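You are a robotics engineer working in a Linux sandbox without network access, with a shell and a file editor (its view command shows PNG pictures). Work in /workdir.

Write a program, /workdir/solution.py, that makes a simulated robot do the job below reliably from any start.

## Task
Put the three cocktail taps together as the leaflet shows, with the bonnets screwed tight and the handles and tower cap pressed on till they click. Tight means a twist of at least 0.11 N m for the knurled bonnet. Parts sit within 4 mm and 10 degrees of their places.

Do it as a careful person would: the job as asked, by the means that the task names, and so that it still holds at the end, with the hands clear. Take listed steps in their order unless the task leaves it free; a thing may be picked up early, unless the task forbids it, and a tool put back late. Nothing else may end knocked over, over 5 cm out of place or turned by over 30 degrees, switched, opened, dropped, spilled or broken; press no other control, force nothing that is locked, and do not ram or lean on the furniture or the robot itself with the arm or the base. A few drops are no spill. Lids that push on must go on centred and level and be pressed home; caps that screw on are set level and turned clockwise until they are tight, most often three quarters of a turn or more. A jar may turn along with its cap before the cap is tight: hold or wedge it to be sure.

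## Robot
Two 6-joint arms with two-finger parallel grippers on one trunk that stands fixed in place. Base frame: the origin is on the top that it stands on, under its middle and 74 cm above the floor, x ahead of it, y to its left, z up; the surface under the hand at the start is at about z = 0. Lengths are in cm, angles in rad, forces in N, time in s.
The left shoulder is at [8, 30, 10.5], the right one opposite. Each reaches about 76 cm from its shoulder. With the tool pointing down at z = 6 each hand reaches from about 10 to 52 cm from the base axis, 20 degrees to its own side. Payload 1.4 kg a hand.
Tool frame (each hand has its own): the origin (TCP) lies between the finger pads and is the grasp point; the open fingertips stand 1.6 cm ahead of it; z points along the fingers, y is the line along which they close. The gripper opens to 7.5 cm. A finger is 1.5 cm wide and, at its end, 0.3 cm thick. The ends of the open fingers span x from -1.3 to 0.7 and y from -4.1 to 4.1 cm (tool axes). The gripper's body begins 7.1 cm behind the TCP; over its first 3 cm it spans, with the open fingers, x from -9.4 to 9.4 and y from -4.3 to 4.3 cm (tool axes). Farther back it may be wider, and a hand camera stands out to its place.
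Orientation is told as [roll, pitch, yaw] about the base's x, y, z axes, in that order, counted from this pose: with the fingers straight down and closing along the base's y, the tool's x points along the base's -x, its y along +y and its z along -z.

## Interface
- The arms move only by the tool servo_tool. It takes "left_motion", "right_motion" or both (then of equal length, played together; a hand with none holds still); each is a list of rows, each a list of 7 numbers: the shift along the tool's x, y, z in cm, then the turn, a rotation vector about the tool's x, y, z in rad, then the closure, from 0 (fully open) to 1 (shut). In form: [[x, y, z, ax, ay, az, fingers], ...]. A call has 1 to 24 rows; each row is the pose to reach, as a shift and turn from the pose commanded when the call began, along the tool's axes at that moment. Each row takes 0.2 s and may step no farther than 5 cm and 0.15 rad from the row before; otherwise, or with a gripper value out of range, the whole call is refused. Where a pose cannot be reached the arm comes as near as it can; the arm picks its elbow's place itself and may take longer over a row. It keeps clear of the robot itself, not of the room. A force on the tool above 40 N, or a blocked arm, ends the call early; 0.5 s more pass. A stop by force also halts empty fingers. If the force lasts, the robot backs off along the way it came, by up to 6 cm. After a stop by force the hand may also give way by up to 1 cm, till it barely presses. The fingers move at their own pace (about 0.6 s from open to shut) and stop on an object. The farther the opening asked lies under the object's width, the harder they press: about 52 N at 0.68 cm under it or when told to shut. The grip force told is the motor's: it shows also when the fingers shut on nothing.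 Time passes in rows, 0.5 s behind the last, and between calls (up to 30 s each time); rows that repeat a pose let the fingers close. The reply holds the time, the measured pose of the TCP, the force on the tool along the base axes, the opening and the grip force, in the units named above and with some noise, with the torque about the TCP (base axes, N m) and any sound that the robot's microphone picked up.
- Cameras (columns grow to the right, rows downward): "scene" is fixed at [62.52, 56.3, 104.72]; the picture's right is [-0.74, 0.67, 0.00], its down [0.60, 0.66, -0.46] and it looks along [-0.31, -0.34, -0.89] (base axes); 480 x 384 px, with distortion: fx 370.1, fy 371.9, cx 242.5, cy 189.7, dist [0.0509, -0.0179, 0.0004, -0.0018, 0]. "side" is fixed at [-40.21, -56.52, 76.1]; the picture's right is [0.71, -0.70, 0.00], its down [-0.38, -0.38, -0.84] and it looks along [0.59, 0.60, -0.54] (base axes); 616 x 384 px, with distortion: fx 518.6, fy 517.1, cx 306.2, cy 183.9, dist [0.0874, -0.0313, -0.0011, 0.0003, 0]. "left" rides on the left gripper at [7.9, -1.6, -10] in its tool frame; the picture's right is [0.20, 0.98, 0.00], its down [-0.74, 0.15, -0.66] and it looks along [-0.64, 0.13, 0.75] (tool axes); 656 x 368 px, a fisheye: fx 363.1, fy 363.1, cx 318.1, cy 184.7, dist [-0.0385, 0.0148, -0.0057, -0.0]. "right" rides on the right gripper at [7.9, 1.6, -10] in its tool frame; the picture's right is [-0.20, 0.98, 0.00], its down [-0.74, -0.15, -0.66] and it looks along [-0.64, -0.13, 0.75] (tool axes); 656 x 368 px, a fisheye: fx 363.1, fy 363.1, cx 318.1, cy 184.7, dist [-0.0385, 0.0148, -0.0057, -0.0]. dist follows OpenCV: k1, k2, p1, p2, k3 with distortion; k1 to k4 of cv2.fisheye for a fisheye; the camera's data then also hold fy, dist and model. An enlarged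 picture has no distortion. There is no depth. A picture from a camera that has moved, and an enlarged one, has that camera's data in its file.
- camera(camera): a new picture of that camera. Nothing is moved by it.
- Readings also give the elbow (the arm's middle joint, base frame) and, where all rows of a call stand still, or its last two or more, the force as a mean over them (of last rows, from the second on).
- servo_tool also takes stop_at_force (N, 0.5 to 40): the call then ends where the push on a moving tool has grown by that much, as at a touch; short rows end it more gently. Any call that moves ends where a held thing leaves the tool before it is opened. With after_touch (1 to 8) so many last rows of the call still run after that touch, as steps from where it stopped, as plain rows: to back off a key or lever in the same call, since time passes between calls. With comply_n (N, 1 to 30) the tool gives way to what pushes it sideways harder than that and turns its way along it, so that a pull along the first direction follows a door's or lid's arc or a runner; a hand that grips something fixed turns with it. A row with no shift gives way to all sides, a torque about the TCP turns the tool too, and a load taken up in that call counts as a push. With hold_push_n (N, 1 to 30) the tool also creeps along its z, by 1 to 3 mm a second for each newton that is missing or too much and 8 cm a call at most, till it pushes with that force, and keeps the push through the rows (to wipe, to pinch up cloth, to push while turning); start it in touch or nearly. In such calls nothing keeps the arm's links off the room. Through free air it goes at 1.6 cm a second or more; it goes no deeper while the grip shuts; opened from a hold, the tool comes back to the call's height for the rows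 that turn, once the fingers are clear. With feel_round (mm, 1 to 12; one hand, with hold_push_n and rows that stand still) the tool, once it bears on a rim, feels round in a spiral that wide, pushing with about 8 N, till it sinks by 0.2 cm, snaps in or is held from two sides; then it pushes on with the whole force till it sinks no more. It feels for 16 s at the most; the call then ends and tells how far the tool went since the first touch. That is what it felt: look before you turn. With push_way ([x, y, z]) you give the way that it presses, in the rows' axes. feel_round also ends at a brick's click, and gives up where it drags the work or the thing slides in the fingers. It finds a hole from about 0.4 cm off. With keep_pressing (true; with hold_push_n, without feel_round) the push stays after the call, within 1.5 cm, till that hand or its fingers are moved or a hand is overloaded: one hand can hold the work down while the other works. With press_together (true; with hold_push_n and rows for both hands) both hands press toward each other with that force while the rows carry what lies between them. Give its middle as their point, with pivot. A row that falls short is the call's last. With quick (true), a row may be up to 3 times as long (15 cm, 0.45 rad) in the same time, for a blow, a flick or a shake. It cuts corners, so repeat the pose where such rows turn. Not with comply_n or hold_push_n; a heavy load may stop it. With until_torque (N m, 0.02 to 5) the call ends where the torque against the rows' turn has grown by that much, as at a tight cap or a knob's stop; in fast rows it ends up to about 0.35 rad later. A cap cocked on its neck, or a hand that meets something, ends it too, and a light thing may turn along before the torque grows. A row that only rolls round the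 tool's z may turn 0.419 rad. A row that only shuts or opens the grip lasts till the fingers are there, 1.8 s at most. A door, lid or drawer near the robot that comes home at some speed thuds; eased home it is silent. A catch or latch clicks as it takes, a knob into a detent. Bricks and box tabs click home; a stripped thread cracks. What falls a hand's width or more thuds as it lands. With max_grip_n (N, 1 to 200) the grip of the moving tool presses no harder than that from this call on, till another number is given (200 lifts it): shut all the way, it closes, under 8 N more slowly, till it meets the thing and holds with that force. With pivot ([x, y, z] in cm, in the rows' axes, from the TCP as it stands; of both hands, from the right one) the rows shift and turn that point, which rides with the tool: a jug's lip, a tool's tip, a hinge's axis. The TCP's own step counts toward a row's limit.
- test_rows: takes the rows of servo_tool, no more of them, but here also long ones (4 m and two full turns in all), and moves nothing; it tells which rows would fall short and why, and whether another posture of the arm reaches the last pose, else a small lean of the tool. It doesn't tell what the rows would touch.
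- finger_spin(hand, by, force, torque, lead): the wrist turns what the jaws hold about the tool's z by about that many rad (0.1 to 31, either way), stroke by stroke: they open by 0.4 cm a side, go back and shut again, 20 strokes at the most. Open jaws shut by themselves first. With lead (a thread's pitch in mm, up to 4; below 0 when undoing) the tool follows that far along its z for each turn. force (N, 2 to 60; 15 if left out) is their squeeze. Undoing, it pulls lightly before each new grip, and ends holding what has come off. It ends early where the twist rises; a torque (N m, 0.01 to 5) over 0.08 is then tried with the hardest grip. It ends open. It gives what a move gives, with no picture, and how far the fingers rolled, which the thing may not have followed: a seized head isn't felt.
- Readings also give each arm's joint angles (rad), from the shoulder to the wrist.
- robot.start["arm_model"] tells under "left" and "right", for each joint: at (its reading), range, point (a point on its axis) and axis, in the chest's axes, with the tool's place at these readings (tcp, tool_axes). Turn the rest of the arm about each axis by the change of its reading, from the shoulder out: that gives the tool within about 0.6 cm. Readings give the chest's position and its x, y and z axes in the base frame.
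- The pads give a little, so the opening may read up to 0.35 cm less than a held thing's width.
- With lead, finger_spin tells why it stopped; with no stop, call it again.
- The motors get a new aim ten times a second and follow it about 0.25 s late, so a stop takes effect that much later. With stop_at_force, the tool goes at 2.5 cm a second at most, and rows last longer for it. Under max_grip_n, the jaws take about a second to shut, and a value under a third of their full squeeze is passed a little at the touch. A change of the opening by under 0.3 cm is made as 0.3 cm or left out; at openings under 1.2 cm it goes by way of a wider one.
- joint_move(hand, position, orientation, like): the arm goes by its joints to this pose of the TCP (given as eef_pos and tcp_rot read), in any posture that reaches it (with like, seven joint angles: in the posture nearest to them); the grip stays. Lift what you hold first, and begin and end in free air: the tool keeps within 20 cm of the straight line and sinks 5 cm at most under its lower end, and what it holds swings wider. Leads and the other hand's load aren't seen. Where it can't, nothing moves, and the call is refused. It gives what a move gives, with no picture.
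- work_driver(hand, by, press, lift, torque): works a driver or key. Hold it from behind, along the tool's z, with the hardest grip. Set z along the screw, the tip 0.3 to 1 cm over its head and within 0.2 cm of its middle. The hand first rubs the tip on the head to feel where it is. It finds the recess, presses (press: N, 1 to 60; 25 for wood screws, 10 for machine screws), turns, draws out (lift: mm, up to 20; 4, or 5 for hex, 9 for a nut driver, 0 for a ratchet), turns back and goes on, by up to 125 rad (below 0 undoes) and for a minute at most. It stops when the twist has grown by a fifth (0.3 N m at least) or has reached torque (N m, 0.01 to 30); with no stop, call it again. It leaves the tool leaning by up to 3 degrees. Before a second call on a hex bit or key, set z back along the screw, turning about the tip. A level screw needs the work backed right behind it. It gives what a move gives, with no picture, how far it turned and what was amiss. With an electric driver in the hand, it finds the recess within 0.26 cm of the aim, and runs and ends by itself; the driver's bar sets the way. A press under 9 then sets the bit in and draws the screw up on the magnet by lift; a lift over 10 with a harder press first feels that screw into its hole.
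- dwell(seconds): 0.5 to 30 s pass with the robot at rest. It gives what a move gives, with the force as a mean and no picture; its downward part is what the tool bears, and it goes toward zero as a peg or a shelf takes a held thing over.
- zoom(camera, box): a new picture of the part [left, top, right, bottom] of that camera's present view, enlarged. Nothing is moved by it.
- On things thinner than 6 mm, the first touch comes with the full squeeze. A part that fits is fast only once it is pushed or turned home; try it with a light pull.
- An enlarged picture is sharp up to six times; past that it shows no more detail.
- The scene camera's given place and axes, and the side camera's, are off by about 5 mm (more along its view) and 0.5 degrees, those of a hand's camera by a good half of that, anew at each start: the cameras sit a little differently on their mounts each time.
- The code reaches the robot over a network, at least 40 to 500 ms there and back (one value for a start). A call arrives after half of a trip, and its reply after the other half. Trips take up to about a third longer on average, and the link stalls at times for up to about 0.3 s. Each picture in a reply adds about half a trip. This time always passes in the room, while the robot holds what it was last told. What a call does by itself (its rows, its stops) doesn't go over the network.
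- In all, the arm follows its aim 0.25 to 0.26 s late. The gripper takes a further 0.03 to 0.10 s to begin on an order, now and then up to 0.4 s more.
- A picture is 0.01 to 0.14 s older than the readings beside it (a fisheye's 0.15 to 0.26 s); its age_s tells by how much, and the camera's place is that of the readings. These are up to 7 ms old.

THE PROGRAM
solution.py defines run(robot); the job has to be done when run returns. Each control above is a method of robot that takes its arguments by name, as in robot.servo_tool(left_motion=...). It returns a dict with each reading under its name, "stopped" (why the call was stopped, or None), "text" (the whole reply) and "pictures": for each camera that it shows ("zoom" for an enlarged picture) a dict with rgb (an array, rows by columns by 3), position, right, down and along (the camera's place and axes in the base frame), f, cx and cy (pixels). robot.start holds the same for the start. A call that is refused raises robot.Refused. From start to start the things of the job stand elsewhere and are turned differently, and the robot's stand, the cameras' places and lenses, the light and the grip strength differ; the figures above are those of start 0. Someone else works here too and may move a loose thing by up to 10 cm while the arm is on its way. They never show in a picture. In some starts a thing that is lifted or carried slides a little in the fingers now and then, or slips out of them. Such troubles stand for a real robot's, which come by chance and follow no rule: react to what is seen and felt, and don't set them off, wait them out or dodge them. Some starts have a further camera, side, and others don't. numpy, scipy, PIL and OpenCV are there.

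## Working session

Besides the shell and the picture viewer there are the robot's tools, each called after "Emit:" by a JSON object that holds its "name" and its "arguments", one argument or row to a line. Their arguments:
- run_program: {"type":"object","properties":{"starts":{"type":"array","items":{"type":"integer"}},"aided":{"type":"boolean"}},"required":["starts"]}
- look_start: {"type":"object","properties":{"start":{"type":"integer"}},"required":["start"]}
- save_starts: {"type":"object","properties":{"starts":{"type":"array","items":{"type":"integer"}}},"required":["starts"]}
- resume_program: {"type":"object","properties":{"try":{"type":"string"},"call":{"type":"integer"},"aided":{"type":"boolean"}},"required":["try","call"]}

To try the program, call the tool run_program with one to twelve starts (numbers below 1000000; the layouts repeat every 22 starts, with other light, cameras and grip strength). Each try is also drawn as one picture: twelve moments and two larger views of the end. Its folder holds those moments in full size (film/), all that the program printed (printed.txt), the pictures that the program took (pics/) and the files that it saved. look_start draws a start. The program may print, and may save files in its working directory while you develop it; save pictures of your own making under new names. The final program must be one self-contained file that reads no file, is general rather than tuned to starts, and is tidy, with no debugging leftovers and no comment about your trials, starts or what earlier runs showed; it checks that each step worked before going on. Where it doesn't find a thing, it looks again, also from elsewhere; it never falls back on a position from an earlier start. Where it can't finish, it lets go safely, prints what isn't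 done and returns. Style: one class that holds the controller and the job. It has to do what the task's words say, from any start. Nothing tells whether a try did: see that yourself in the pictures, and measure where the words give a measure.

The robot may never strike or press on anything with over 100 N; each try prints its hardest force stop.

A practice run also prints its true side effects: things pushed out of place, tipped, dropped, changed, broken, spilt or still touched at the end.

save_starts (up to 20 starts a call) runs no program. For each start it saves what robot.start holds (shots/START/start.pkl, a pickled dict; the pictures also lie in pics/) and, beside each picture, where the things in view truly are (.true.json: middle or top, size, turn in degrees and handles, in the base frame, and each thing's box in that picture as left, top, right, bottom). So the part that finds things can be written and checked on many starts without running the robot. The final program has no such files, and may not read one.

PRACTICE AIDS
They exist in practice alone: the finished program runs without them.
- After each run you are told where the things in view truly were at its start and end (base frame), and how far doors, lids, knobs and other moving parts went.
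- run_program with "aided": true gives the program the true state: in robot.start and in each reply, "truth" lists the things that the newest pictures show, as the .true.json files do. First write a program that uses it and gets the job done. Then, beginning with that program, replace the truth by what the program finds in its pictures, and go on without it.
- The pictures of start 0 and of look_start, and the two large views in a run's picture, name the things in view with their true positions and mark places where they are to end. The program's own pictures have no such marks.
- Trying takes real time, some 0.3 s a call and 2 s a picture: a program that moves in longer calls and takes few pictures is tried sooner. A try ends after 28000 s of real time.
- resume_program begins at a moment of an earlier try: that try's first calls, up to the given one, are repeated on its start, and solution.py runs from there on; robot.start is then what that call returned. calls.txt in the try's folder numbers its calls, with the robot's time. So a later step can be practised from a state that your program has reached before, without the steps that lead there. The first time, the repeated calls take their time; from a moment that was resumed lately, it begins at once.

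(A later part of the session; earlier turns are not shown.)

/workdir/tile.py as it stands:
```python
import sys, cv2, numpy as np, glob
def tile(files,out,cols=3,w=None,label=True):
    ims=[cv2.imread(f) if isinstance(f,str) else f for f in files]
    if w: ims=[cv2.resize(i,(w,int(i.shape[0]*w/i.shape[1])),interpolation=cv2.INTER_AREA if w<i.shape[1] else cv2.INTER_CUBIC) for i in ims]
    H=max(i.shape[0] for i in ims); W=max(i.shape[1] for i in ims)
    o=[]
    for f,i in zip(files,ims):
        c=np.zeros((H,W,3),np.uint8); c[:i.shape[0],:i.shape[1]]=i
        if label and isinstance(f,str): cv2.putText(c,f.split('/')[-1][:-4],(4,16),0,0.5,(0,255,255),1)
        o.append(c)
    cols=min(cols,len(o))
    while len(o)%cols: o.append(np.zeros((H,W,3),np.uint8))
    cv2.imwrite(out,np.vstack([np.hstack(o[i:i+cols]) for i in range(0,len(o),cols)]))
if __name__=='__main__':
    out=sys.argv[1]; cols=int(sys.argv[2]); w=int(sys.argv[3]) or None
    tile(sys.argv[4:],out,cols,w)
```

Emit:
{"name": "run_program", "arguments": {
  "starts": [6]
}}

```text
start 6: the program ran to its end; ended at 69 s after 75 calls; force stops 0; side effects: none; picture: runs/006_start6/film.png
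truly, at the start (base frame, cm): drip tray middle [22.4, 43.2, 1.1], turned -107.0 degrees; drip grate middle [37.2, 42.0, 1.6], turned -97.0 degrees; negroni badge middle [40.6, -21.6, 4.7], turned -99.0 degrees; valve lever middle [36.5, -13.9, 2.8], turned -99.0 degrees; nylon bush middle [29.1, -11.8, 0.5], turned -92.0 degrees; spritz badge middle [39.5, -28.5, 4.7], turned -99.0 degrees; valve lever middle [35.4, -20.8, 2.8], turned -99.0 degrees; nylon bush middle [12.0, -11.4, 0.5], turned -74.0 degrees; mojito badge middle [41.7, -14.7, 4.7], turned -99.0 degrees; valve lever middle [34.4, -27.7, 2.8], turned -99.0 degrees; nylon bush middle [24.8, -26.9, 0.5], turned -80.0 degrees; tower cap middle [48.1, 35.6, 1.5], turned -78.0 degrees; knurled bonnet middle [15.3, -6.5, 1.1], turned -101.0 degrees; tap handle middle [46.8, -15.5, 5.5], turned -99.0 degrees; knurled bonnet middle [17.1, -24.2, 1.1], turned -96.0 degrees; tap handle middle [45.7, -22.4, 5.5], turned -99.0 degrees
truly, at the end (base frame, cm): drip tray middle [22.4, 43.2, 1.1], turned -107.0 degrees; drip grate middle [37.2, 42.0, 1.6], turned -97.0 degrees; negroni badge middle [40.6, -21.6, 4.7], turned -99.0 degrees; valve lever middle [36.5, -13.9, 2.8], turned -99.0 degrees; nylon bush middle [29.1, -11.8, 0.5], turned -92.0 degrees; spritz badge middle [39.5, -28.5, 4.7], turned -99.0 degrees; valve lever middle [35.4, -20.8, 2.8], turned -99.0 degrees; nylon bush middle [12.0, -11.4, 0.5], turned -74.0 degrees; mojito badge middle [41.7, -14.7, 4.7], turned -99.0 degrees; valve lever middle [34.4, -27.7, 2.8], turned -99.0 degrees; nylon bush middle [24.8, -26.9, 0.5], turned -80.0 degrees; tower cap middle [48.1, 35.6, 1.5], turned -78.0 degrees; knurled bonnet middle [15.3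, -6.5, 1.1], turned -101.0 degrees; tap handle middle [46.8, -15.5, 5.5], turned -99.0 degrees; knurled bonnet middle [17.1, -24.2, 1.1], turned -96.0 degrees; tap handle middle [45.7, -22.4, 5.5], turned -99.0 degrees
02, 0.02] w 7.5  
step r t 54.2 cmd [29.  11.6 27. ] err [0.06 0.04 0.19] [ 0.2 -0.2  0.4] F [-1.2, -3.8, -3.5] T [0.03, -0.06, 0.03] w 7.5  
step r t 55.0 cmd [29.  11.8 27. ] err [0.06 0.14 0.17] [ 0.2 -0.1  0.5] F [-1.7, -4.8, -4.4] T [0.05, -0.01, 0.04] w 7.5  
step r t 55.8 cmd [29.  11.7 27. ] err [0.09 0.2  0.17] [ 0.2 -0.1  0.4] F [0.7, 1.2, 1.8] T [0.02, 0.02, 0.04] w 7.5  
step r t 56.6 cmd [29.  11.6 27. ] err [ 0.04  0.2  -0.02] [-0.2  0.   0.4] F [2.4, 2.6, 3.0] T [0.01, 0.01, 0.03] w 7.5  
step r t 57.4 cmd [29.  11.5 27. ] err [ 0.05  0.19 -0.03] [-0.2  0.   0.4] F [2.1, 3.7, 3.2] T [0.03, -0.03, 0.05] w 7.5  
step r t 58.2 cmd [29.  11.4 27. ] err [-0.03  0.11 -0.08] [-0.3  0.1  0.4] F [3.0, 4.4, 3.4] T [-0.02, 0.04, 0.04] w 7.5  
step r t 58.9 cmd [29.  11.2 27. ] err [-0.06  0.02 -0.07] [-0.4  0.2  0.3] F [1.9, 5.6, 4.4] T [-0.03, 0.01, 0.0] w 7.5  
step r t 59.7 cmd [29. 11. 27.] err [-0.01 -0.03 -0.19] [-0.5  0.2  0.1] F [1.0, 5.2, 3.5] T [-0.05, 0.05, 0.03] w 7.5  
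step r t 60.5 cmd [29.  11.  27.1] err [-0.01  0.06  0.02] [-0.1 -0.   0.1] F [-0.6, -2.3, -3.3] T [0.03, -0.01, 0.01] w 7.5  
step r t 61.4 cmd [29.  11.  27.2] err [-0.01  0.14  0.23] [ 0.3 -0.1  0.2] F [-2.2, -4.0, -4.5] T [0.06, 0.0, 0.0] w 7.5  
step r t 62.2 cmd [29.  11.  27.3] err [0.   0.09 0.14] [ 0.2 -0.1  0.1] F [-0.9, -2.9, -2.3] T [0.0, 0.0, 0.01] w 7.5  
step r t 63.0 cmd [29.  11.  27.4] err [0.03 0.07 0.19] [ 0.3 -0.1  0.2] F [-1.8, -2.7, -3.5] T [0.07, 0.01, 0.02] w 7.5  
step r t 63.7 cmd [29.  11.  27.6] err [0.03 0.04 0.1 ] [ 0.3 -0.1  0.2] F [-1.8, -3.2, -3.7] T [0.01, 0.0, -0.04] w 7.5  
step r t 64.5 cmd [29.  11.  27.8] err [0.04 0.02 0.11] [ 0.4 -0.2  0.1] F [-2.0, -3.8, -2.5] T [0.04, -0.01, -0.04] w 7.5  
step r t 65.3 cmd [29.  11.  27.7] err [0.04 0.02 0.22] [ 0.4 -0.2  0.1] F [-1.2, -1.4, -0.4] T [-0.02, 0.01, 0.03] w 7.5  
step r t 66.1 cmd [29.  11.  27.6] err [0.   0.04 0.21] [ 0.3 -0.1  0.2] F [-0.7, -0.2, -0.3] T [-0.01, 0.01, 0.03] w 7.5  
step r t 66.8 cmd [29.  11.  27.5] err [-0.02 -0.01  0.07] [-0.1 -0.   0.1] F [-0.8, 1.5, 1.4] T [0.0, 0.02, 0.02] w 7.5  
step r t 67.6 cmd [29.  11.  27.4] err [-0.07  0.   -0.08] [-0.4  0.2  0.2] F [2.3, 4.4, 3.5] T [-0.06, 0.03, 0.01] w 7.5  
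step r t 68.4 cmd [29.  11.  27.2] err [-0.03 -0.03 -0.15] [-0.5  0.3  0.2] F [1.3, 4.3, 3.4] T [0.0, -0.02, 0.01] w 7.5  
step r t 69.2 cmd [29. 11. 27.] err [-0.01 -0.02 -0.18] [-0.5  0.3  0.2] F [1.9, 4.0, 3.1] T [-0.05, 0.02, 0.0] w 7.5  
55.35102367401123
```

```bash
cd /workdir; ls runs; ls runs/006*
```

```text
002_start1
003_start0
004_start6
005_start16
005_start3
005_start6
005_start9
006_start6
calls.txt
film
film.png
log.pkl
pics
printed.txt
solution.py
```

```bash
cd /workdir; head -42 runs/006_start6/printed.txt; python3 tile.py view/a.png 4 490 runs/006_start6/pics/*zoom.png
```

```text
 r t 1.5 cmd [ 32. -30.  22.] err [-0.08  0.04 -0.07] [ 0.2  0.3 -0. ] F [1.6, -0.1, 2.7] T [-0.04, 0.06, 0.05] w 7.5  
 l t 3.1 cmd [30. 34. 22.] err [-0.01  0.06  0.06] [0.4 0.  0.5] F [0.7, -0.2, 0.3] T [0.02, 0.01, 0.08] w 7.5  
 l t 4.4 cmd [28. 30. 30.] err [0.06 0.16 0.08] [ 0.1 -0.2  0.3] F [-1.1, 0.4, -3.8] T [0.01, -0.01, -0.01] w 7.5  
 l t 6.4 cmd [28. 16. 30.] err [-0.04 -0.05  0.06] [-0.1  0.3 -0.5] F [-2.1, 1.3, -2.0] T [0.01, 0.01, -0.03] w 7.5  
 l t 8.1 cmd [26. 11. 27.] err [ 0.02  0.01 -0.04] [ 0.2  0.1 -0.2] F [1.0, -0.5, 2.4] T [0.02, 0.04, -0.02] w 7.5  
 l t 9.9 cmd [29.  3. 26.] err [ 0.    0.11 -0.02] [ 0.2  0.2 -0.3] F [0.2, -0.3, 0.2] T [0.03, 0.04, -0.04] w 7.5  
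 l t 11.6 cmd [29. 11. 25.] err [ 0.08 -0.18  0.04] [-0.4 -0.  -0.4] F [0.4, -1.2, 1.1] T [-0.04, -0.03, -0.01] w 7.5  
 l t 13.3 cmd [29.  18.6 25. ] err [0.12 0.   0.11] [-0.5 -0.3  0.3] F [0.6, -0.9, 1.6] T [0.0, -0.05, 0.02] w 7.5  
 l t 15.0 cmd [29.  18.6 25. ] err [0.15 0.05 0.01] [-0.2 -0.3  0.2] F [-1.8, -0.2, -2.1] T [-0.02, 0.0, 0.06] w 7.5  
 l t 17.1 cmd [29.  18.6 25. ] err [ 0.13 -0.04  0.06] [ 0.1 -0.2  0.5] F [-1.4, 0.2, -2.3] T [-0.02, -0.01, 0.04] w 7.5  
 l t 18.4 cmd [30. 22. 30.] err [-0.25 -0.83 -1.43] [2.1 1.4 5.8] F [-1.9, -1.0, -2.9] T [-0.02, -0.02, 0.01] w 7.5  ['left hand out of reach, approached as far as the arm can']
 l t 20.4 cmd [36. 11. 29.] err [ 0.38 -0.38 -1.86] [2.  1.5 4.7] F [-2.3, 1.4, -1.9] T [0.0, 0.04, 0.0] w 7.5  
 l t 22.2 cmd [30. 11. 33.] err [ 0.75 -1.04 -1.85] [1.6 1.6 4.9] F [0.5, 0.5, -0.1] T [-0.08, -0.01, -0.08] w 7.5  
 r t 29.9 cmd [29.  3. 26.] err [-0.1  -0.09 -0.02] [-0.3  0.3 -0.2] F [2.1, 1.6, 2.7] T [-0.08, 0.02, 0.02] w 7.5  
 r t 31.6 cmd [29. 11. 25.] err [ 0.11 -0.05  0.08] [ 0.5 -0.  -0. ] F [-1.6, -3.6, -3.0] T [0.04, -0.03, -0.01] w 7.5  
 r t 33.3 cmd [29.  18.6 25. ] err [-0.13 -0.1  -0.03] [-0.2  0.3  0.2] F [-1.1, -4.2, -2.1] T [-0.07, 0.04, 0.01] w 7.5  
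 r t 35.6 cmd [29.  3. 25.] err [0.07 0.12 0.  ] [ 0.  -0.3  0.2] F [0.7, 3.1, 2.2] T [0.02, -0.06, 0.03] w 7.5  
 r t 37.3 cmd [34.  3. 29.] err [-0.12  0.06 -0.07] [0.  0.5 0.2] F [2.4, 4.2, 3.6] T [0.0, 0.06, 0.03] w 7.5  
 r t 39.2 cmd [29. 11. 25.] err [0.01 0.03 0.1 ] [0.2 0.1 0.3] F [-1.7, -3.5, -3.3] T [0.01, 0.0, 0.03] w 7.5  
 r t 40.6 cmd [29. 11. 27.] err [ 0.06 -0.14 -0.05] [-0.1 -0.  -0.4] F [1.6, 4.9, 3.7] T [-0.05, 0.04, -0.06] w 7.5  
step r t 41.4 cmd [29.1 11.  27. ] err [ 0.08 -0.07  0.08] [ 0.2 -0.1 -0.2] F [-1.9, -2.1, -3.1] T [0.03, -0.01, -0.04] w 7.5  
step r t 42.3 cmd [29.2 11.  27. ] err [ 0.11 -0.06  0.09] [ 0.1 -0.2 -0.3] F [-1.7, -3.1, -3.0] T [0.03, -0.01, -0.04] w 7.5  
step r t 43.1 cmd [29.3 11.  27. ] err [0.1  0.09 0.12] [ 0.2 -0.1 -0.2] F [1.6, 3.4, 2.8] T [-0.03, 0.01, 0.01] w 7.5  
step r t 43.9 cmd [29.4 11.  27. ] err [0.13 0.02 0.1 ] [ 0.2 -0.1 -0.1] F [-2.3, -2.6, -2.9] T [0.03, -0.01, -0.06] w 7.5  
step r t 44.7 cmd [29.6 11.  27. ] err [0.05 0.04 0.1 ] [ 0.2 -0.1 -0.2] F [-1.5, -3.1, -3.3] T [0.04, -0.02, -0.04] w 7.5  
step r t 45.6 cmd [29.8 11.  27. ] err [0.12 0.03 0.23] [ 0.3 -0.2 -0.2] F [-0.5, -2.4, -2.5] T [0.01, 0.0, -0.04] w 7.5  
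step r t 46.4 cmd [29.7 11.  27. ] err [0.18 0.06 0.22] [ 0.3 -0.2 -0.2] F [0.0, 0.2, 0.5] T [0.01, -0.03, 0.0] w 7.5  
step r t 47.2 cmd [29.6 11.  27. ] err [0.09 0.12 0.14] [ 0.1 -0.2 -0. ] F [1.1, 1.4, 1.7] T [0.02, 0.0, -0.02] w 7.5  
step r t 47.9 cmd [29.5 11.  27. ] err [0.18 0.09 0.  ] [-0.1 -0.  -0. ] F [1.5, 3.3, 2.8] T [0.01, 0.0, 0.01] w 7.5  
step r t 48.7 cmd [29.4 11.  27. ] err [ 0.13  0.   -0.08] [-0.2  0.   0.2] F [2.9, 3.9, 3.0] T [-0.02, 0.01, -0.01] w 7.5  
step r t 49.5 cmd [29.2 11.  27. ] err [ 0.12  0.   -0.09] [-0.3  0.1  0.4] F [-0.1, -2.0, -2.8] T [0.01, -0.03, 0.06] w 7.5  
step r t 50.3 cmd [29. 11. 27.] err [ 0.04  0.06 -0.1 ] [-0.3  0.1  0.4] F [0.9, 3.0, 2.2] T [0.01, -0.01, 0.04] w 7.5  
step r t 51.1 cmd [29.  11.1 27. ] err [0.   0.08 0.1 ] [-0.   0.   0.5] F [-1.4, -2.5, -2.1] T [0.03, -0.03, 0.02] w 7.5  
step r t 51.9 cmd [29.  11.2 27. ] err [-0.02  0.15  0.23] [ 0.2 -0.2  0.4] F [-1.6, -3.5, -3.0] T [0.05, 0.02, 0.05] w 7.5  
step r t 52.6 cmd [29.  11.3 27. ] err [-0.03  0.08  0.14] [ 0.2 -0.1  0.5] F [-0.1, -2.5, -1.6] T [-0.01, 0.0, 0.05] w 7.5  
step r t 53.4 cmd [29.  11.4 27. ] err [0.04 0.07 0.22] [ 0.2 -0.2  0.4] F [-1.5, -3.1, -2.7] T [-0.01, -0.02, 0.02] w 7.5  
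step r t 54.2 cmd [29.  11.6 27. ] err [0.06 0.04 0.19] [ 0.2 -0.2  0.4] F [-1.2, -3.8, -3.5] T [0.03, -0.06, 0.03] w 7.5  
step r t 55.0 cmd [29.  11.8 27. ] err [0.06 0.14 0.17] [ 0.2 -0.1  0.5] F [-1.7, -4.8, -4.4] T [0.05, -0.01, 0.04] w 7.5  
step r t 55.8 cmd [29.  11.7 27. ] err [0.09 0.2  0.17] [ 0.2 -0.1  0.4] F [0.7, 1.2, 1.8] T [0.02, 0.02, 0.04] w 7.5  
step r t 56.6 cmd [29.  11.6 27. ] err [ 0.04  0.2  -0.02] [-0.2  0.   0.4] F [2.4, 2.6, 3.0] T [0.01, 0.01, 0.03] w 7.5  
step r t 57.4 cmd [29.  11.5 27. ] err [ 0.05  0.19 -0.03] [-0.2  0.   0.4] F [2.1, 3.7, 3.2] T [0.03, -0.03, 0.05] w 7.5  
step r t 58.2 cmd [29.  11.4 27. ] err [-0.03  0.11 -0.08] [-0.3  0.1  0.4] F [3.0, 4.4, 3.4] T [-0.02, 0.04, 0.04] w 7.5  
```

View /workdir/view/a.png

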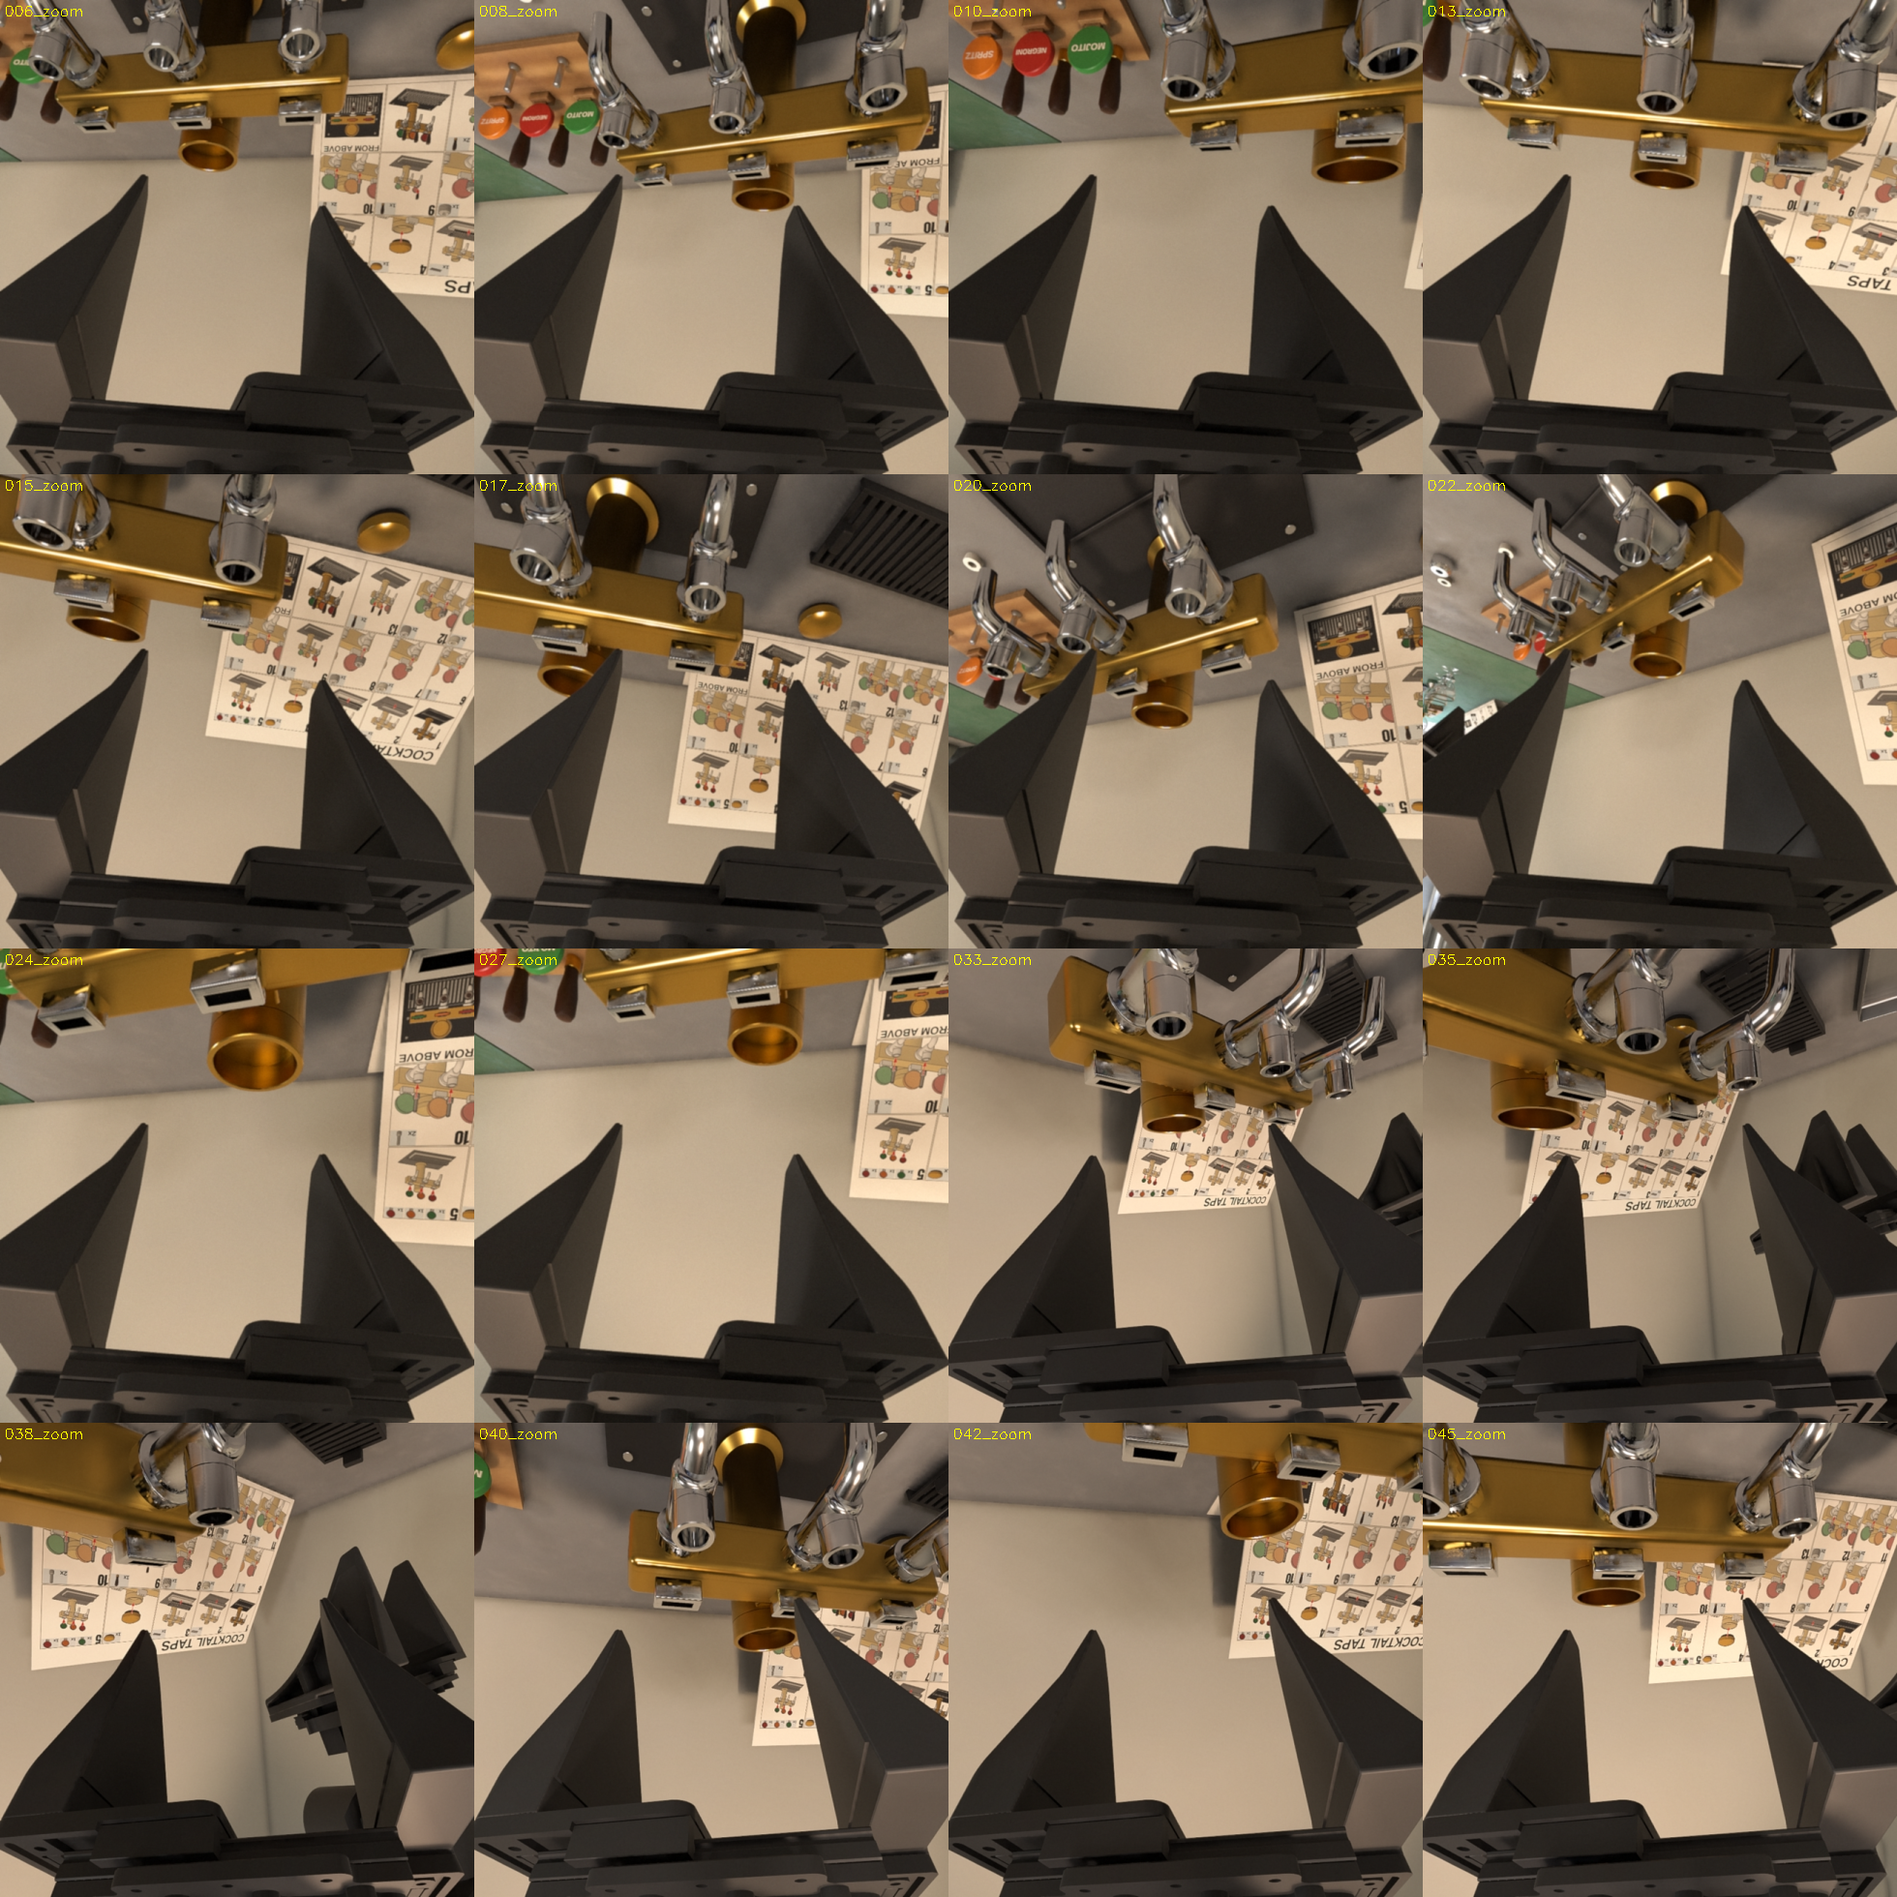

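```bash
cd /workdir; cat > vis.py <<'E'
import numpy as np, cv2
from scipy.spatial.transform import Rotation as Rot
X,Y,Z=np.eye(3)
def T(p=(0,0,0),R=None):
    M=np.eye(4); M[:3,3]=p
    if R is not None: M[:3,:3]=R
    return M
def rv(w): return cv2.Rodrigues(np.array(w,float))[0]
def tw(x): return T(x[:3],rv(x[3:]))
def ap(M,P): return np.asarray(P,float)@M[:3,:3].T+M[:3,3]
inv=np.linalg.inv
def campose(c):
    R=Rot.from_matrix(np.array([c['right'],c['down'],c['along']]).T).as_matrix()
    return T(c['position'],R)
def proj(c,Q): return np.stack([c['cx']+c['f']*Q[...,0]/Q[...,2],c['cy']+c['f']*Q[...,1]/Q[...,2]],-1)
def box(lo,hi): return np.c_[np.vstack([np.eye(3),-np.eye(3)]),np.r_[hi,-np.array(lo)]]
def rod(a,b,r,n=12):
    a=np.array(a,float); b=np.array(b,float); d=(b-a)/np.linalg.norm(b-a); u=np.cross(d,Y if abs(d[1])<.9 else X); u/=np.linalg.norm(u); v=np.cross(d,u)
    t=np.arange(n)*2*np.pi/n; N=np.outer(np.cos(t),u)+np.outer(np.sin(t),v)
    return np.vstack([np.c_[N,N@a+r*np.cos(np.pi/n)],[*d,d@b],[*-d,-d@a]])
def hidden(P,eye,solids,slack=.04):
    D=eye-P; h=np.zeros(len(P),bool)
    for S in solids:
        num=S[:,3]-slack-P@S[:,:3].T; den=D@S[:,:3].T
        t=num/np.where(np.abs(den)<1e-9,1e-9,den)
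        h|=np.maximum(np.where(den<-1e-9,t,0).max(1),0)<np.minimum(np.where(den>=-1e-9,t,1).min(1),1)
    return h
def seg(a,b,n):
    a=np.array(a,float); b=np.array(b,float); t=(np.arange(n)+.5)[:,None]/n
    return a+t*(b-a),np.tile((b-a)/np.linalg.norm(b-a),(n,1))
def circ(c,r,n,u=X,v=Y):
    t=(np.arange(n)+.5)[:,None]*2*np.pi/n
    return np.array(c)+r*(np.cos(t)*u+np.sin(t)*v),-np.sin(t)*u+np.cos(t)*v
def sil(a,b,r,n,eye):
    a=np.array(a,float); b=np.array(b,float); d=(b-a)/np.linalg.norm(b-a); e=eye-a; e=e-d*(e@d); L=np.linalg.norm(e); e/=L
    c=min(r/L,1); out=[]
    for s in (1,-1):
        o=r*(c*e+s*np.sqrt(1-c*c)*np.cross(d,e)); out.append(seg(a+o,b+o,n))
    return out
def rect(x0,x1,y0,y1,z,nx,ny):
    return [seg((x0,y0,z),(x1,y0,z),nx),seg((x0,y1,z),(x1,y1,z),nx),seg((x0,y0,z),(x0,y1,z),ny),seg((x1,y0,z),(x1,y1,z),ny)]
def prep(c):
    if 'img' not in c:
        g=cv2.GaussianBlur(np.ascontiguousarray(c['rgb']).astype(np.float32),(0,0),.6)
        c['img']=np.sqrt(g+4)
    return c['img']
def profiles(c,uv,nrm,half,step=.5):
    img=prep(c); k=np.arange(-half-1,half+1+1e-6,step); tan=nrm[:,::-1]*[1,-1]; acc=0
    for t in (-2,-1,0,1,2):
        m=(uv[:,None]+k[None,:,None]*nrm[:,None]+t*tan[:,None]).astype(np.float32)
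        acc=acc+cv2.remap(img,m[...,0],m[...,1],cv2.INTER_LINEAR,borderMode=cv2.BORDER_REPLICATE)/5
    d=acc[:,2:]-acc[:,:-2]
    return k[1:-1],np.linalg.norm(d,axis=2)/(2*step)
def peaks(k,s,low=.12):
    pk=(s[:,1:-1]>s[:,:-2])&(s[:,1:-1]>=s[:,2:])&(s[:,1:-1]>low)
    den=s[:,:-2]-2*s[:,1:-1]+s[:,2:]
    off=k[1:-1]+(k[1]-k[0])*np.clip(.5*(s[:,:-2]-s[:,2:])/np.where(den<0,den,-1),-.5,.5)
    w=np.where(pk,s[:,1:-1]**2/(s[:,1:-1]**2+.5**2),0)
    return off,w
def image_edges(c,M,P,D):
    Q=ap(M,P); uv=proj(c,Q); t=proj(c,Q+.01*D@M[:3,:3].T)-uv; t/=np.linalg.norm(t,axis=1)[:,None]+1e-12
    H,W=c['rgb'].shape[:2]
    ok=(Q[:,2]>2)&(uv[:,0]>3)&(uv[:,0]<W-4)&(uv[:,1]>3)&(uv[:,1]<H-4)
    return Q,uv,t[:,::-1]*[1,-1],ok
def fit(c,M,model,sched=(6,3,1.5,.8),prior=None,mask=None):
    """M: object->camera."""
    for sg in sched:
        P,D=model(inv(M)[:3,3])
        Q,uv,n,ok=image_edges(c,M,P,D)
        if mask is not None: ok[ok]&=~mask[uv[ok,1].astype(int),uv[ok,0].astype(int)]
        Q,uv,n=Q[ok],uv[ok],n[ok]
        off,w=peaks(*profiles(c,uv,n,int(3*sg+2)))
        g=c['f']/Q[:,2:]*np.c_[n,-(n*Q[:,:2]).sum(1)/Q[:,2]]; ctr=Q.mean(0)
        Jm=np.c_[g,np.cross(Q-ctr,g)]; x=np.zeros(6)
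        for it in range(8):
            r=off-(Jm@x)[:,None]; a=w*np.exp(-.5*(r/sg)**2); tot=a.sum(1); W=tot/(tot+.15); tgt=(a*off).sum(1)/(tot+1e-9)
            A=Jm.T@(Jm*W[:,None])+np.diag([.5]*3+[50]*3)*sg; x=np.linalg.solve(A,Jm.T@(W*tgt))
        M=T(ctr)@tw(x)@T(-ctr)@M
    return M,W.mean(),len(W)
def gradients(c,sg,scale):
    img=cv2.resize(prep(c),None,fx=1/scale,fy=1/scale,interpolation=cv2.INTER_AREA)
    gx=cv2.Sobel(img,-1,1,0)/8; gy=cv2.Sobel(img,-1,0,1)/8; out=[]
    for a in np.arange(8)*np.pi/8:
        s=((gx*np.cos(a)+gy*np.sin(a))**2).sum(2); t=((-gx*np.sin(a)+gy*np.cos(a))**2).sum(2)
        out.append(cv2.GaussianBlur(np.maximum(s-2*t,0)/(s+t+.4**2),(0,0),sg))
    return np.array(out)
def shift_search(c,G,scale,M,P,D,rad,mask=None):
    Q,uv,n,ok=image_edges(c,M,P,D); H,W=G.shape[1:]
    ok=Q[:,2]>2
    b=np.round(np.arctan2(n[ok,1],n[ok,0])/(np.pi/8)).astype(int)%8; u=np.round((uv[ok]+.5)/scale-.5).astype(int)
    Gp=np.pad(G,((0,0),(2*rad,2*rad),(2*rad,2*rad)),constant_values=.12); acc=np.zeros((2*rad+1,2*rad+1),np.float32); m=0
    for bb,(x,y) in zip(b,u):
        if -rad<=x<W+rad and -rad<=y<H+rad: acc+=Gp[bb,y+rad:y+3*rad+1,x+rad:x+3*rad+1]-.12; m+=1
    i=np.unravel_index(acc.argmax(),acc.shape)
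    return acc[i],np.array([i[1]-rad,i[0]-rad])*scale
def draw(c,M,model,col=(0,255,0),im=None,k=1):
    if im is None: im=cv2.resize(np.ascontiguousarray(c['rgb'][:,:,::-1]),None,fx=k,fy=k,interpolation=cv2.INTER_CUBIC)
    P,D=model(inv(M)[:3,3]); Q,uv,n,ok=image_edges(c,M,P,D)
    for p in uv[ok]: cv2.circle(im,tuple(np.round(((p+.5)*k-.5)*16).astype(int)),16,col,-1,cv2.LINE_AA,4)
    return im
E
cat > tower.py <<'E'
from vis import *
PAR=dict(sp=7.8,fx=-10.,fz=19.4,fro=.95,fri=.68,sx=-4.8,sz=19.9,sw=.72,sl=1.32,hw=.33,hl=.93,colz=20.,cr=2.5,cri=2.15,
 bx0=-6.5,bx1=-3.1,by=10.7,bz0=14.9,bz1=18.7,br=.4,px0=-17.3,px1=3.6,py=13.4,pz=.5,wx0=-4.8,wx1=2.,wy=11.5,wz=.6,wr=.45,fr=3.4,footz=.8,az=16.4,ar=1.1)
def solids(p):
    S=[box((p['px0'],-p['py'],0),(p['px1'],p['py'],p['pz'])),rod((0,0,0),(0,0,p['colz']),p['cr'],24),box((-3.2,-1.6,15),(-1,1.6,18.4))]
    b=p['br']*.6; s=.5**.5
    B=box((p['bx0'],-p['by'],p['bz0']),(p['bx1'],p['by'],p['bz1']))
    B=np.vstack([B]+[[*(B[i,:3]+B[j,:3])*s,(B[i,3]+B[j,3]-b)*s] for i in range(6) for j in range(i) if i%3!=j%3]); S.append(B)
    for y in (p['sp'],0,-p['sp']):
        S+=[box((p['sx']-p['sw'],y-p['sl'],18),(p['sx']+p['sw'],y+p['sl'],p['sz'])),rod((p['fx'],y,16.5),(p['fx'],y,p['fz']),p['fro'],16),
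            rod((-6.5,y,p['az']),(-11.4,y,p['az']),p['ar']+.1),rod((-6.5,y,p['az']),(-7.7,y,p['az']),1.6),rod((-11.2,y,p['az']),(-12.5,y,15.3),.9),rod((-12.4,y,15.8),(-13.2,y,12.3),.75)]
    return S
def edges(p,eye):
    E=rect(p['px0'],p['px1'],-p['py'],p['py'],p['pz'],20,24)
    E+=[circ((0,0,p['colz']),p['cr'],40),circ((0,0,p['colz']),p['cri'],36),circ((0,0,p['footz']),p['fr'],36)]+sil((0,0,2),(0,0,19.9),p['cr'],36,eye)
    for x in (p['wx0'],p['wx1']):
        for y in (p['wy'],-p['wy']): E.append(circ((x,y,p['wz']),p['wr'],8))
    r=p['br']; xs=(p['bx0']+r,p['bx1']-r); ys=(-p['by']+r,p['by']-r); zs=(p['bz0']+r,p['bz1']-r)
    for x in xs:
        for z in zs: E+=sil((x,ys[0],z),(x,ys[1],z),r,44,eye)
        for y in ys: E+=sil((x,y,zs[0]),(x,y,zs[1]),r,8,eye)
    for y in ys:
        for z in zs: E+=sil((xs[0],y,z),(xs[1],y,z),r,7,eye)
    for y in (p['sp'],0,-p['sp']):
        E+=[circ((p['fx'],y,p['fz']),p['fro'],24),circ((p['fx'],y,p['fz']),p['fri'],20)]+sil((p['fx'],y,17.7),(p['fx'],y,p['fz']-.1),p['fro'],6,eye)
        E+=rect(p['sx']-p['hw'],p['sx']+p['hw'],y-p['hl'],y+p['hl'],p['sz'],2,6)+rect(p['sx']-p['sw'],p['sx']+p['sw'],y-p['sl'],y+p['sl'],p['sz'],4,7)
        for a in (-1,1):
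            for b in (-1,1):
                c=np.array((p['sx']+a*p['sw'],y+b*p['sl'],0)); 
                P,D=seg(c+Z*18.8,c+Z*(p['sz']-.1),3)
                e=eye-c
                if (e[0]*a>0)==(e[1]*b>0): P=P*[1,1,0]+[0,0,16]
                E.append((P,D))
    return np.vstack([e[0] for e in E]),np.vstack([e[1] for e in E])
def make(p=PAR):
    S=solids(p)
    def model(eye):
        P,D=edges(p,eye); k=~hidden(P,eye,S); return P[k],D[k]
    return model
E
cat > t1.py <<'E'
import pickle,time,sys
from tower import *
from tile import tile
L=pickle.load(open('runs/006_start6/log.pkl','rb'))
model=make(); W=T((39.1,10.83,0)); ims=[]; out=[]
for e in L:
    c=e['pic']; t0=time.time(); C=campose(c); M0=inv(C)@W
    G=gradients(c,1.,3); best=(-1e9,)
    P,D=model(inv(M0)[:3,3])
    for roll in np.radians([-6,-3,0,3,6]):
      for dz in (-1,0,1):
        M=tw([0,0,dz,0,0,roll])@M0
        s,d=shift_search(c,G,3,M,P,D,30)
        if s>best[0]: best=(s,M,d,roll,dz)
    M=tw([0,0,0,-best[2][1]/c['f'],best[2][0]/c['f'],0])@best[1]
    M,q,n=fit(c,M,model,(8,6,4,3,2,1.5,1,.8))
    Ct=W@inv(M); 
    print(e['h'],c['f'],round(q,2),n,best[2:],'dpos',(Ct[:3,3]-C[:3,3]).round(2),'drot',np.degrees(Rot.from_matrix(Ct[:3,:3]@C[:3,:3].T).as_rotvec()).round(1),round(time.time()-t0,2))
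    ims.append(draw(c,M,model)[:400]); out.append(M)
tile(ims,'view/a.png',3); pickle.dump(out,open('t1.pkl','wb'))
E
python3 t1.py
```

```text
left 436.7 0.66 505 (array([-3,  3]), np.float64(-0.05235987755982989), 1) dpos [-0.19  0.47 -0.09] drot [ 1.5  0.5 -0.6] 0.2
left 436.7 0.66 529 (array([-3,  9]), np.float64(-0.05235987755982989), 1) dpos [-0.04  0.51 -0.16] drot [ 1.8  0.2 -0.3] 0.19
left 436.7 0.62 314 (array([-6,  9]), np.float64(-0.05235987755982989), 1) dpos [-0.11  0.9  -0.53] drot [ 1.5 -0.9 -1. ] 0.15
left 436.7 0.63 504 (array([-6,  9]), np.float64(-0.05235987755982989), 0) dpos [-0.29  0.67 -0.43] drot [ 1.9 -0.3 -0.9] 0.18
left 436.7 0.63 370 (array([-9,  3]), np.float64(-0.05235987755982989), 0) dpos [-0.21  0.52 -0.42] drot [ 1.7 -0.1 -0.5] 0.16
left 436.7 0.59 427 (array([-15,   9]), np.float64(0.0), 0) dpos [-0.17  0.44 -0.11] drot [ 1.2  0.7 -0.6] 0.17
left 436.7 0.6 535 (array([-6, 12]), np.float64(0.0), 0) dpos [-0.05  0.35 -0.01] drot [ 1.2  0.4 -0.6] 0.18
left 436.7 0.66 505 (array([-3,  6]), np.float64(0.0), 1) dpos [-0.22  0.33  0.06] drot [ 0.8  0.3 -0.4] 0.17
left 436.7 0.58 227 (array([-18,  12]), np.float64(0.0), 0) dpos [-0.46  0.69 -1.04] drot [ 0.9 -3.  -1. ] 0.13
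left 436.7 0.58 251 (array([0, 6]), np.float64(-0.05235987755982989), 1) dpos [-0.09  0.67 -0.47] drot [ 1.5 -0.1 -0.8] 0.14
right 436.7 0.7 472 (array([-15,   3]), np.float64(0.10471975511965978), 0) dpos [ 0.41  0.1  -0.18] drot [-3.6 -2.7  2.4] 0.17
right 436.7 0.68 329 (array([-15,   3]), np.float64(0.10471975511965978), 0) dpos [ 0.48  0.15 -0.53] drot [-2.4 -3.4  2.4] 0.17
right 436.7 0.67 138 (array([-18,   9]), np.float64(0.10471975511965978), 0) dpos [ 0.53  0.69 -0.52] drot [-5.2 -4.4  1.5] 0.13
right 436.7 0.67 489 (array([-21,  -3]), np.float64(0.10471975511965978), 0) dpos [ 0.12  0.12 -0.47] drot [-3.3 -1.7  3.4] 0.18
right 436.7 0.62 218 (array([-27,   0]), np.float64(0.10471975511965978), 0) dpos [ 0.29 -0.18 -0.8 ] drot [-3.1 -2.2  3.6] 0.14
right 436.7 0.66 452 (array([-24,   0]), np.float64(0.10471975511965978), 0) dpos [ 0.11 -0.1  -0.57] drot [-3.8 -2.4  2.9] 0.17
```

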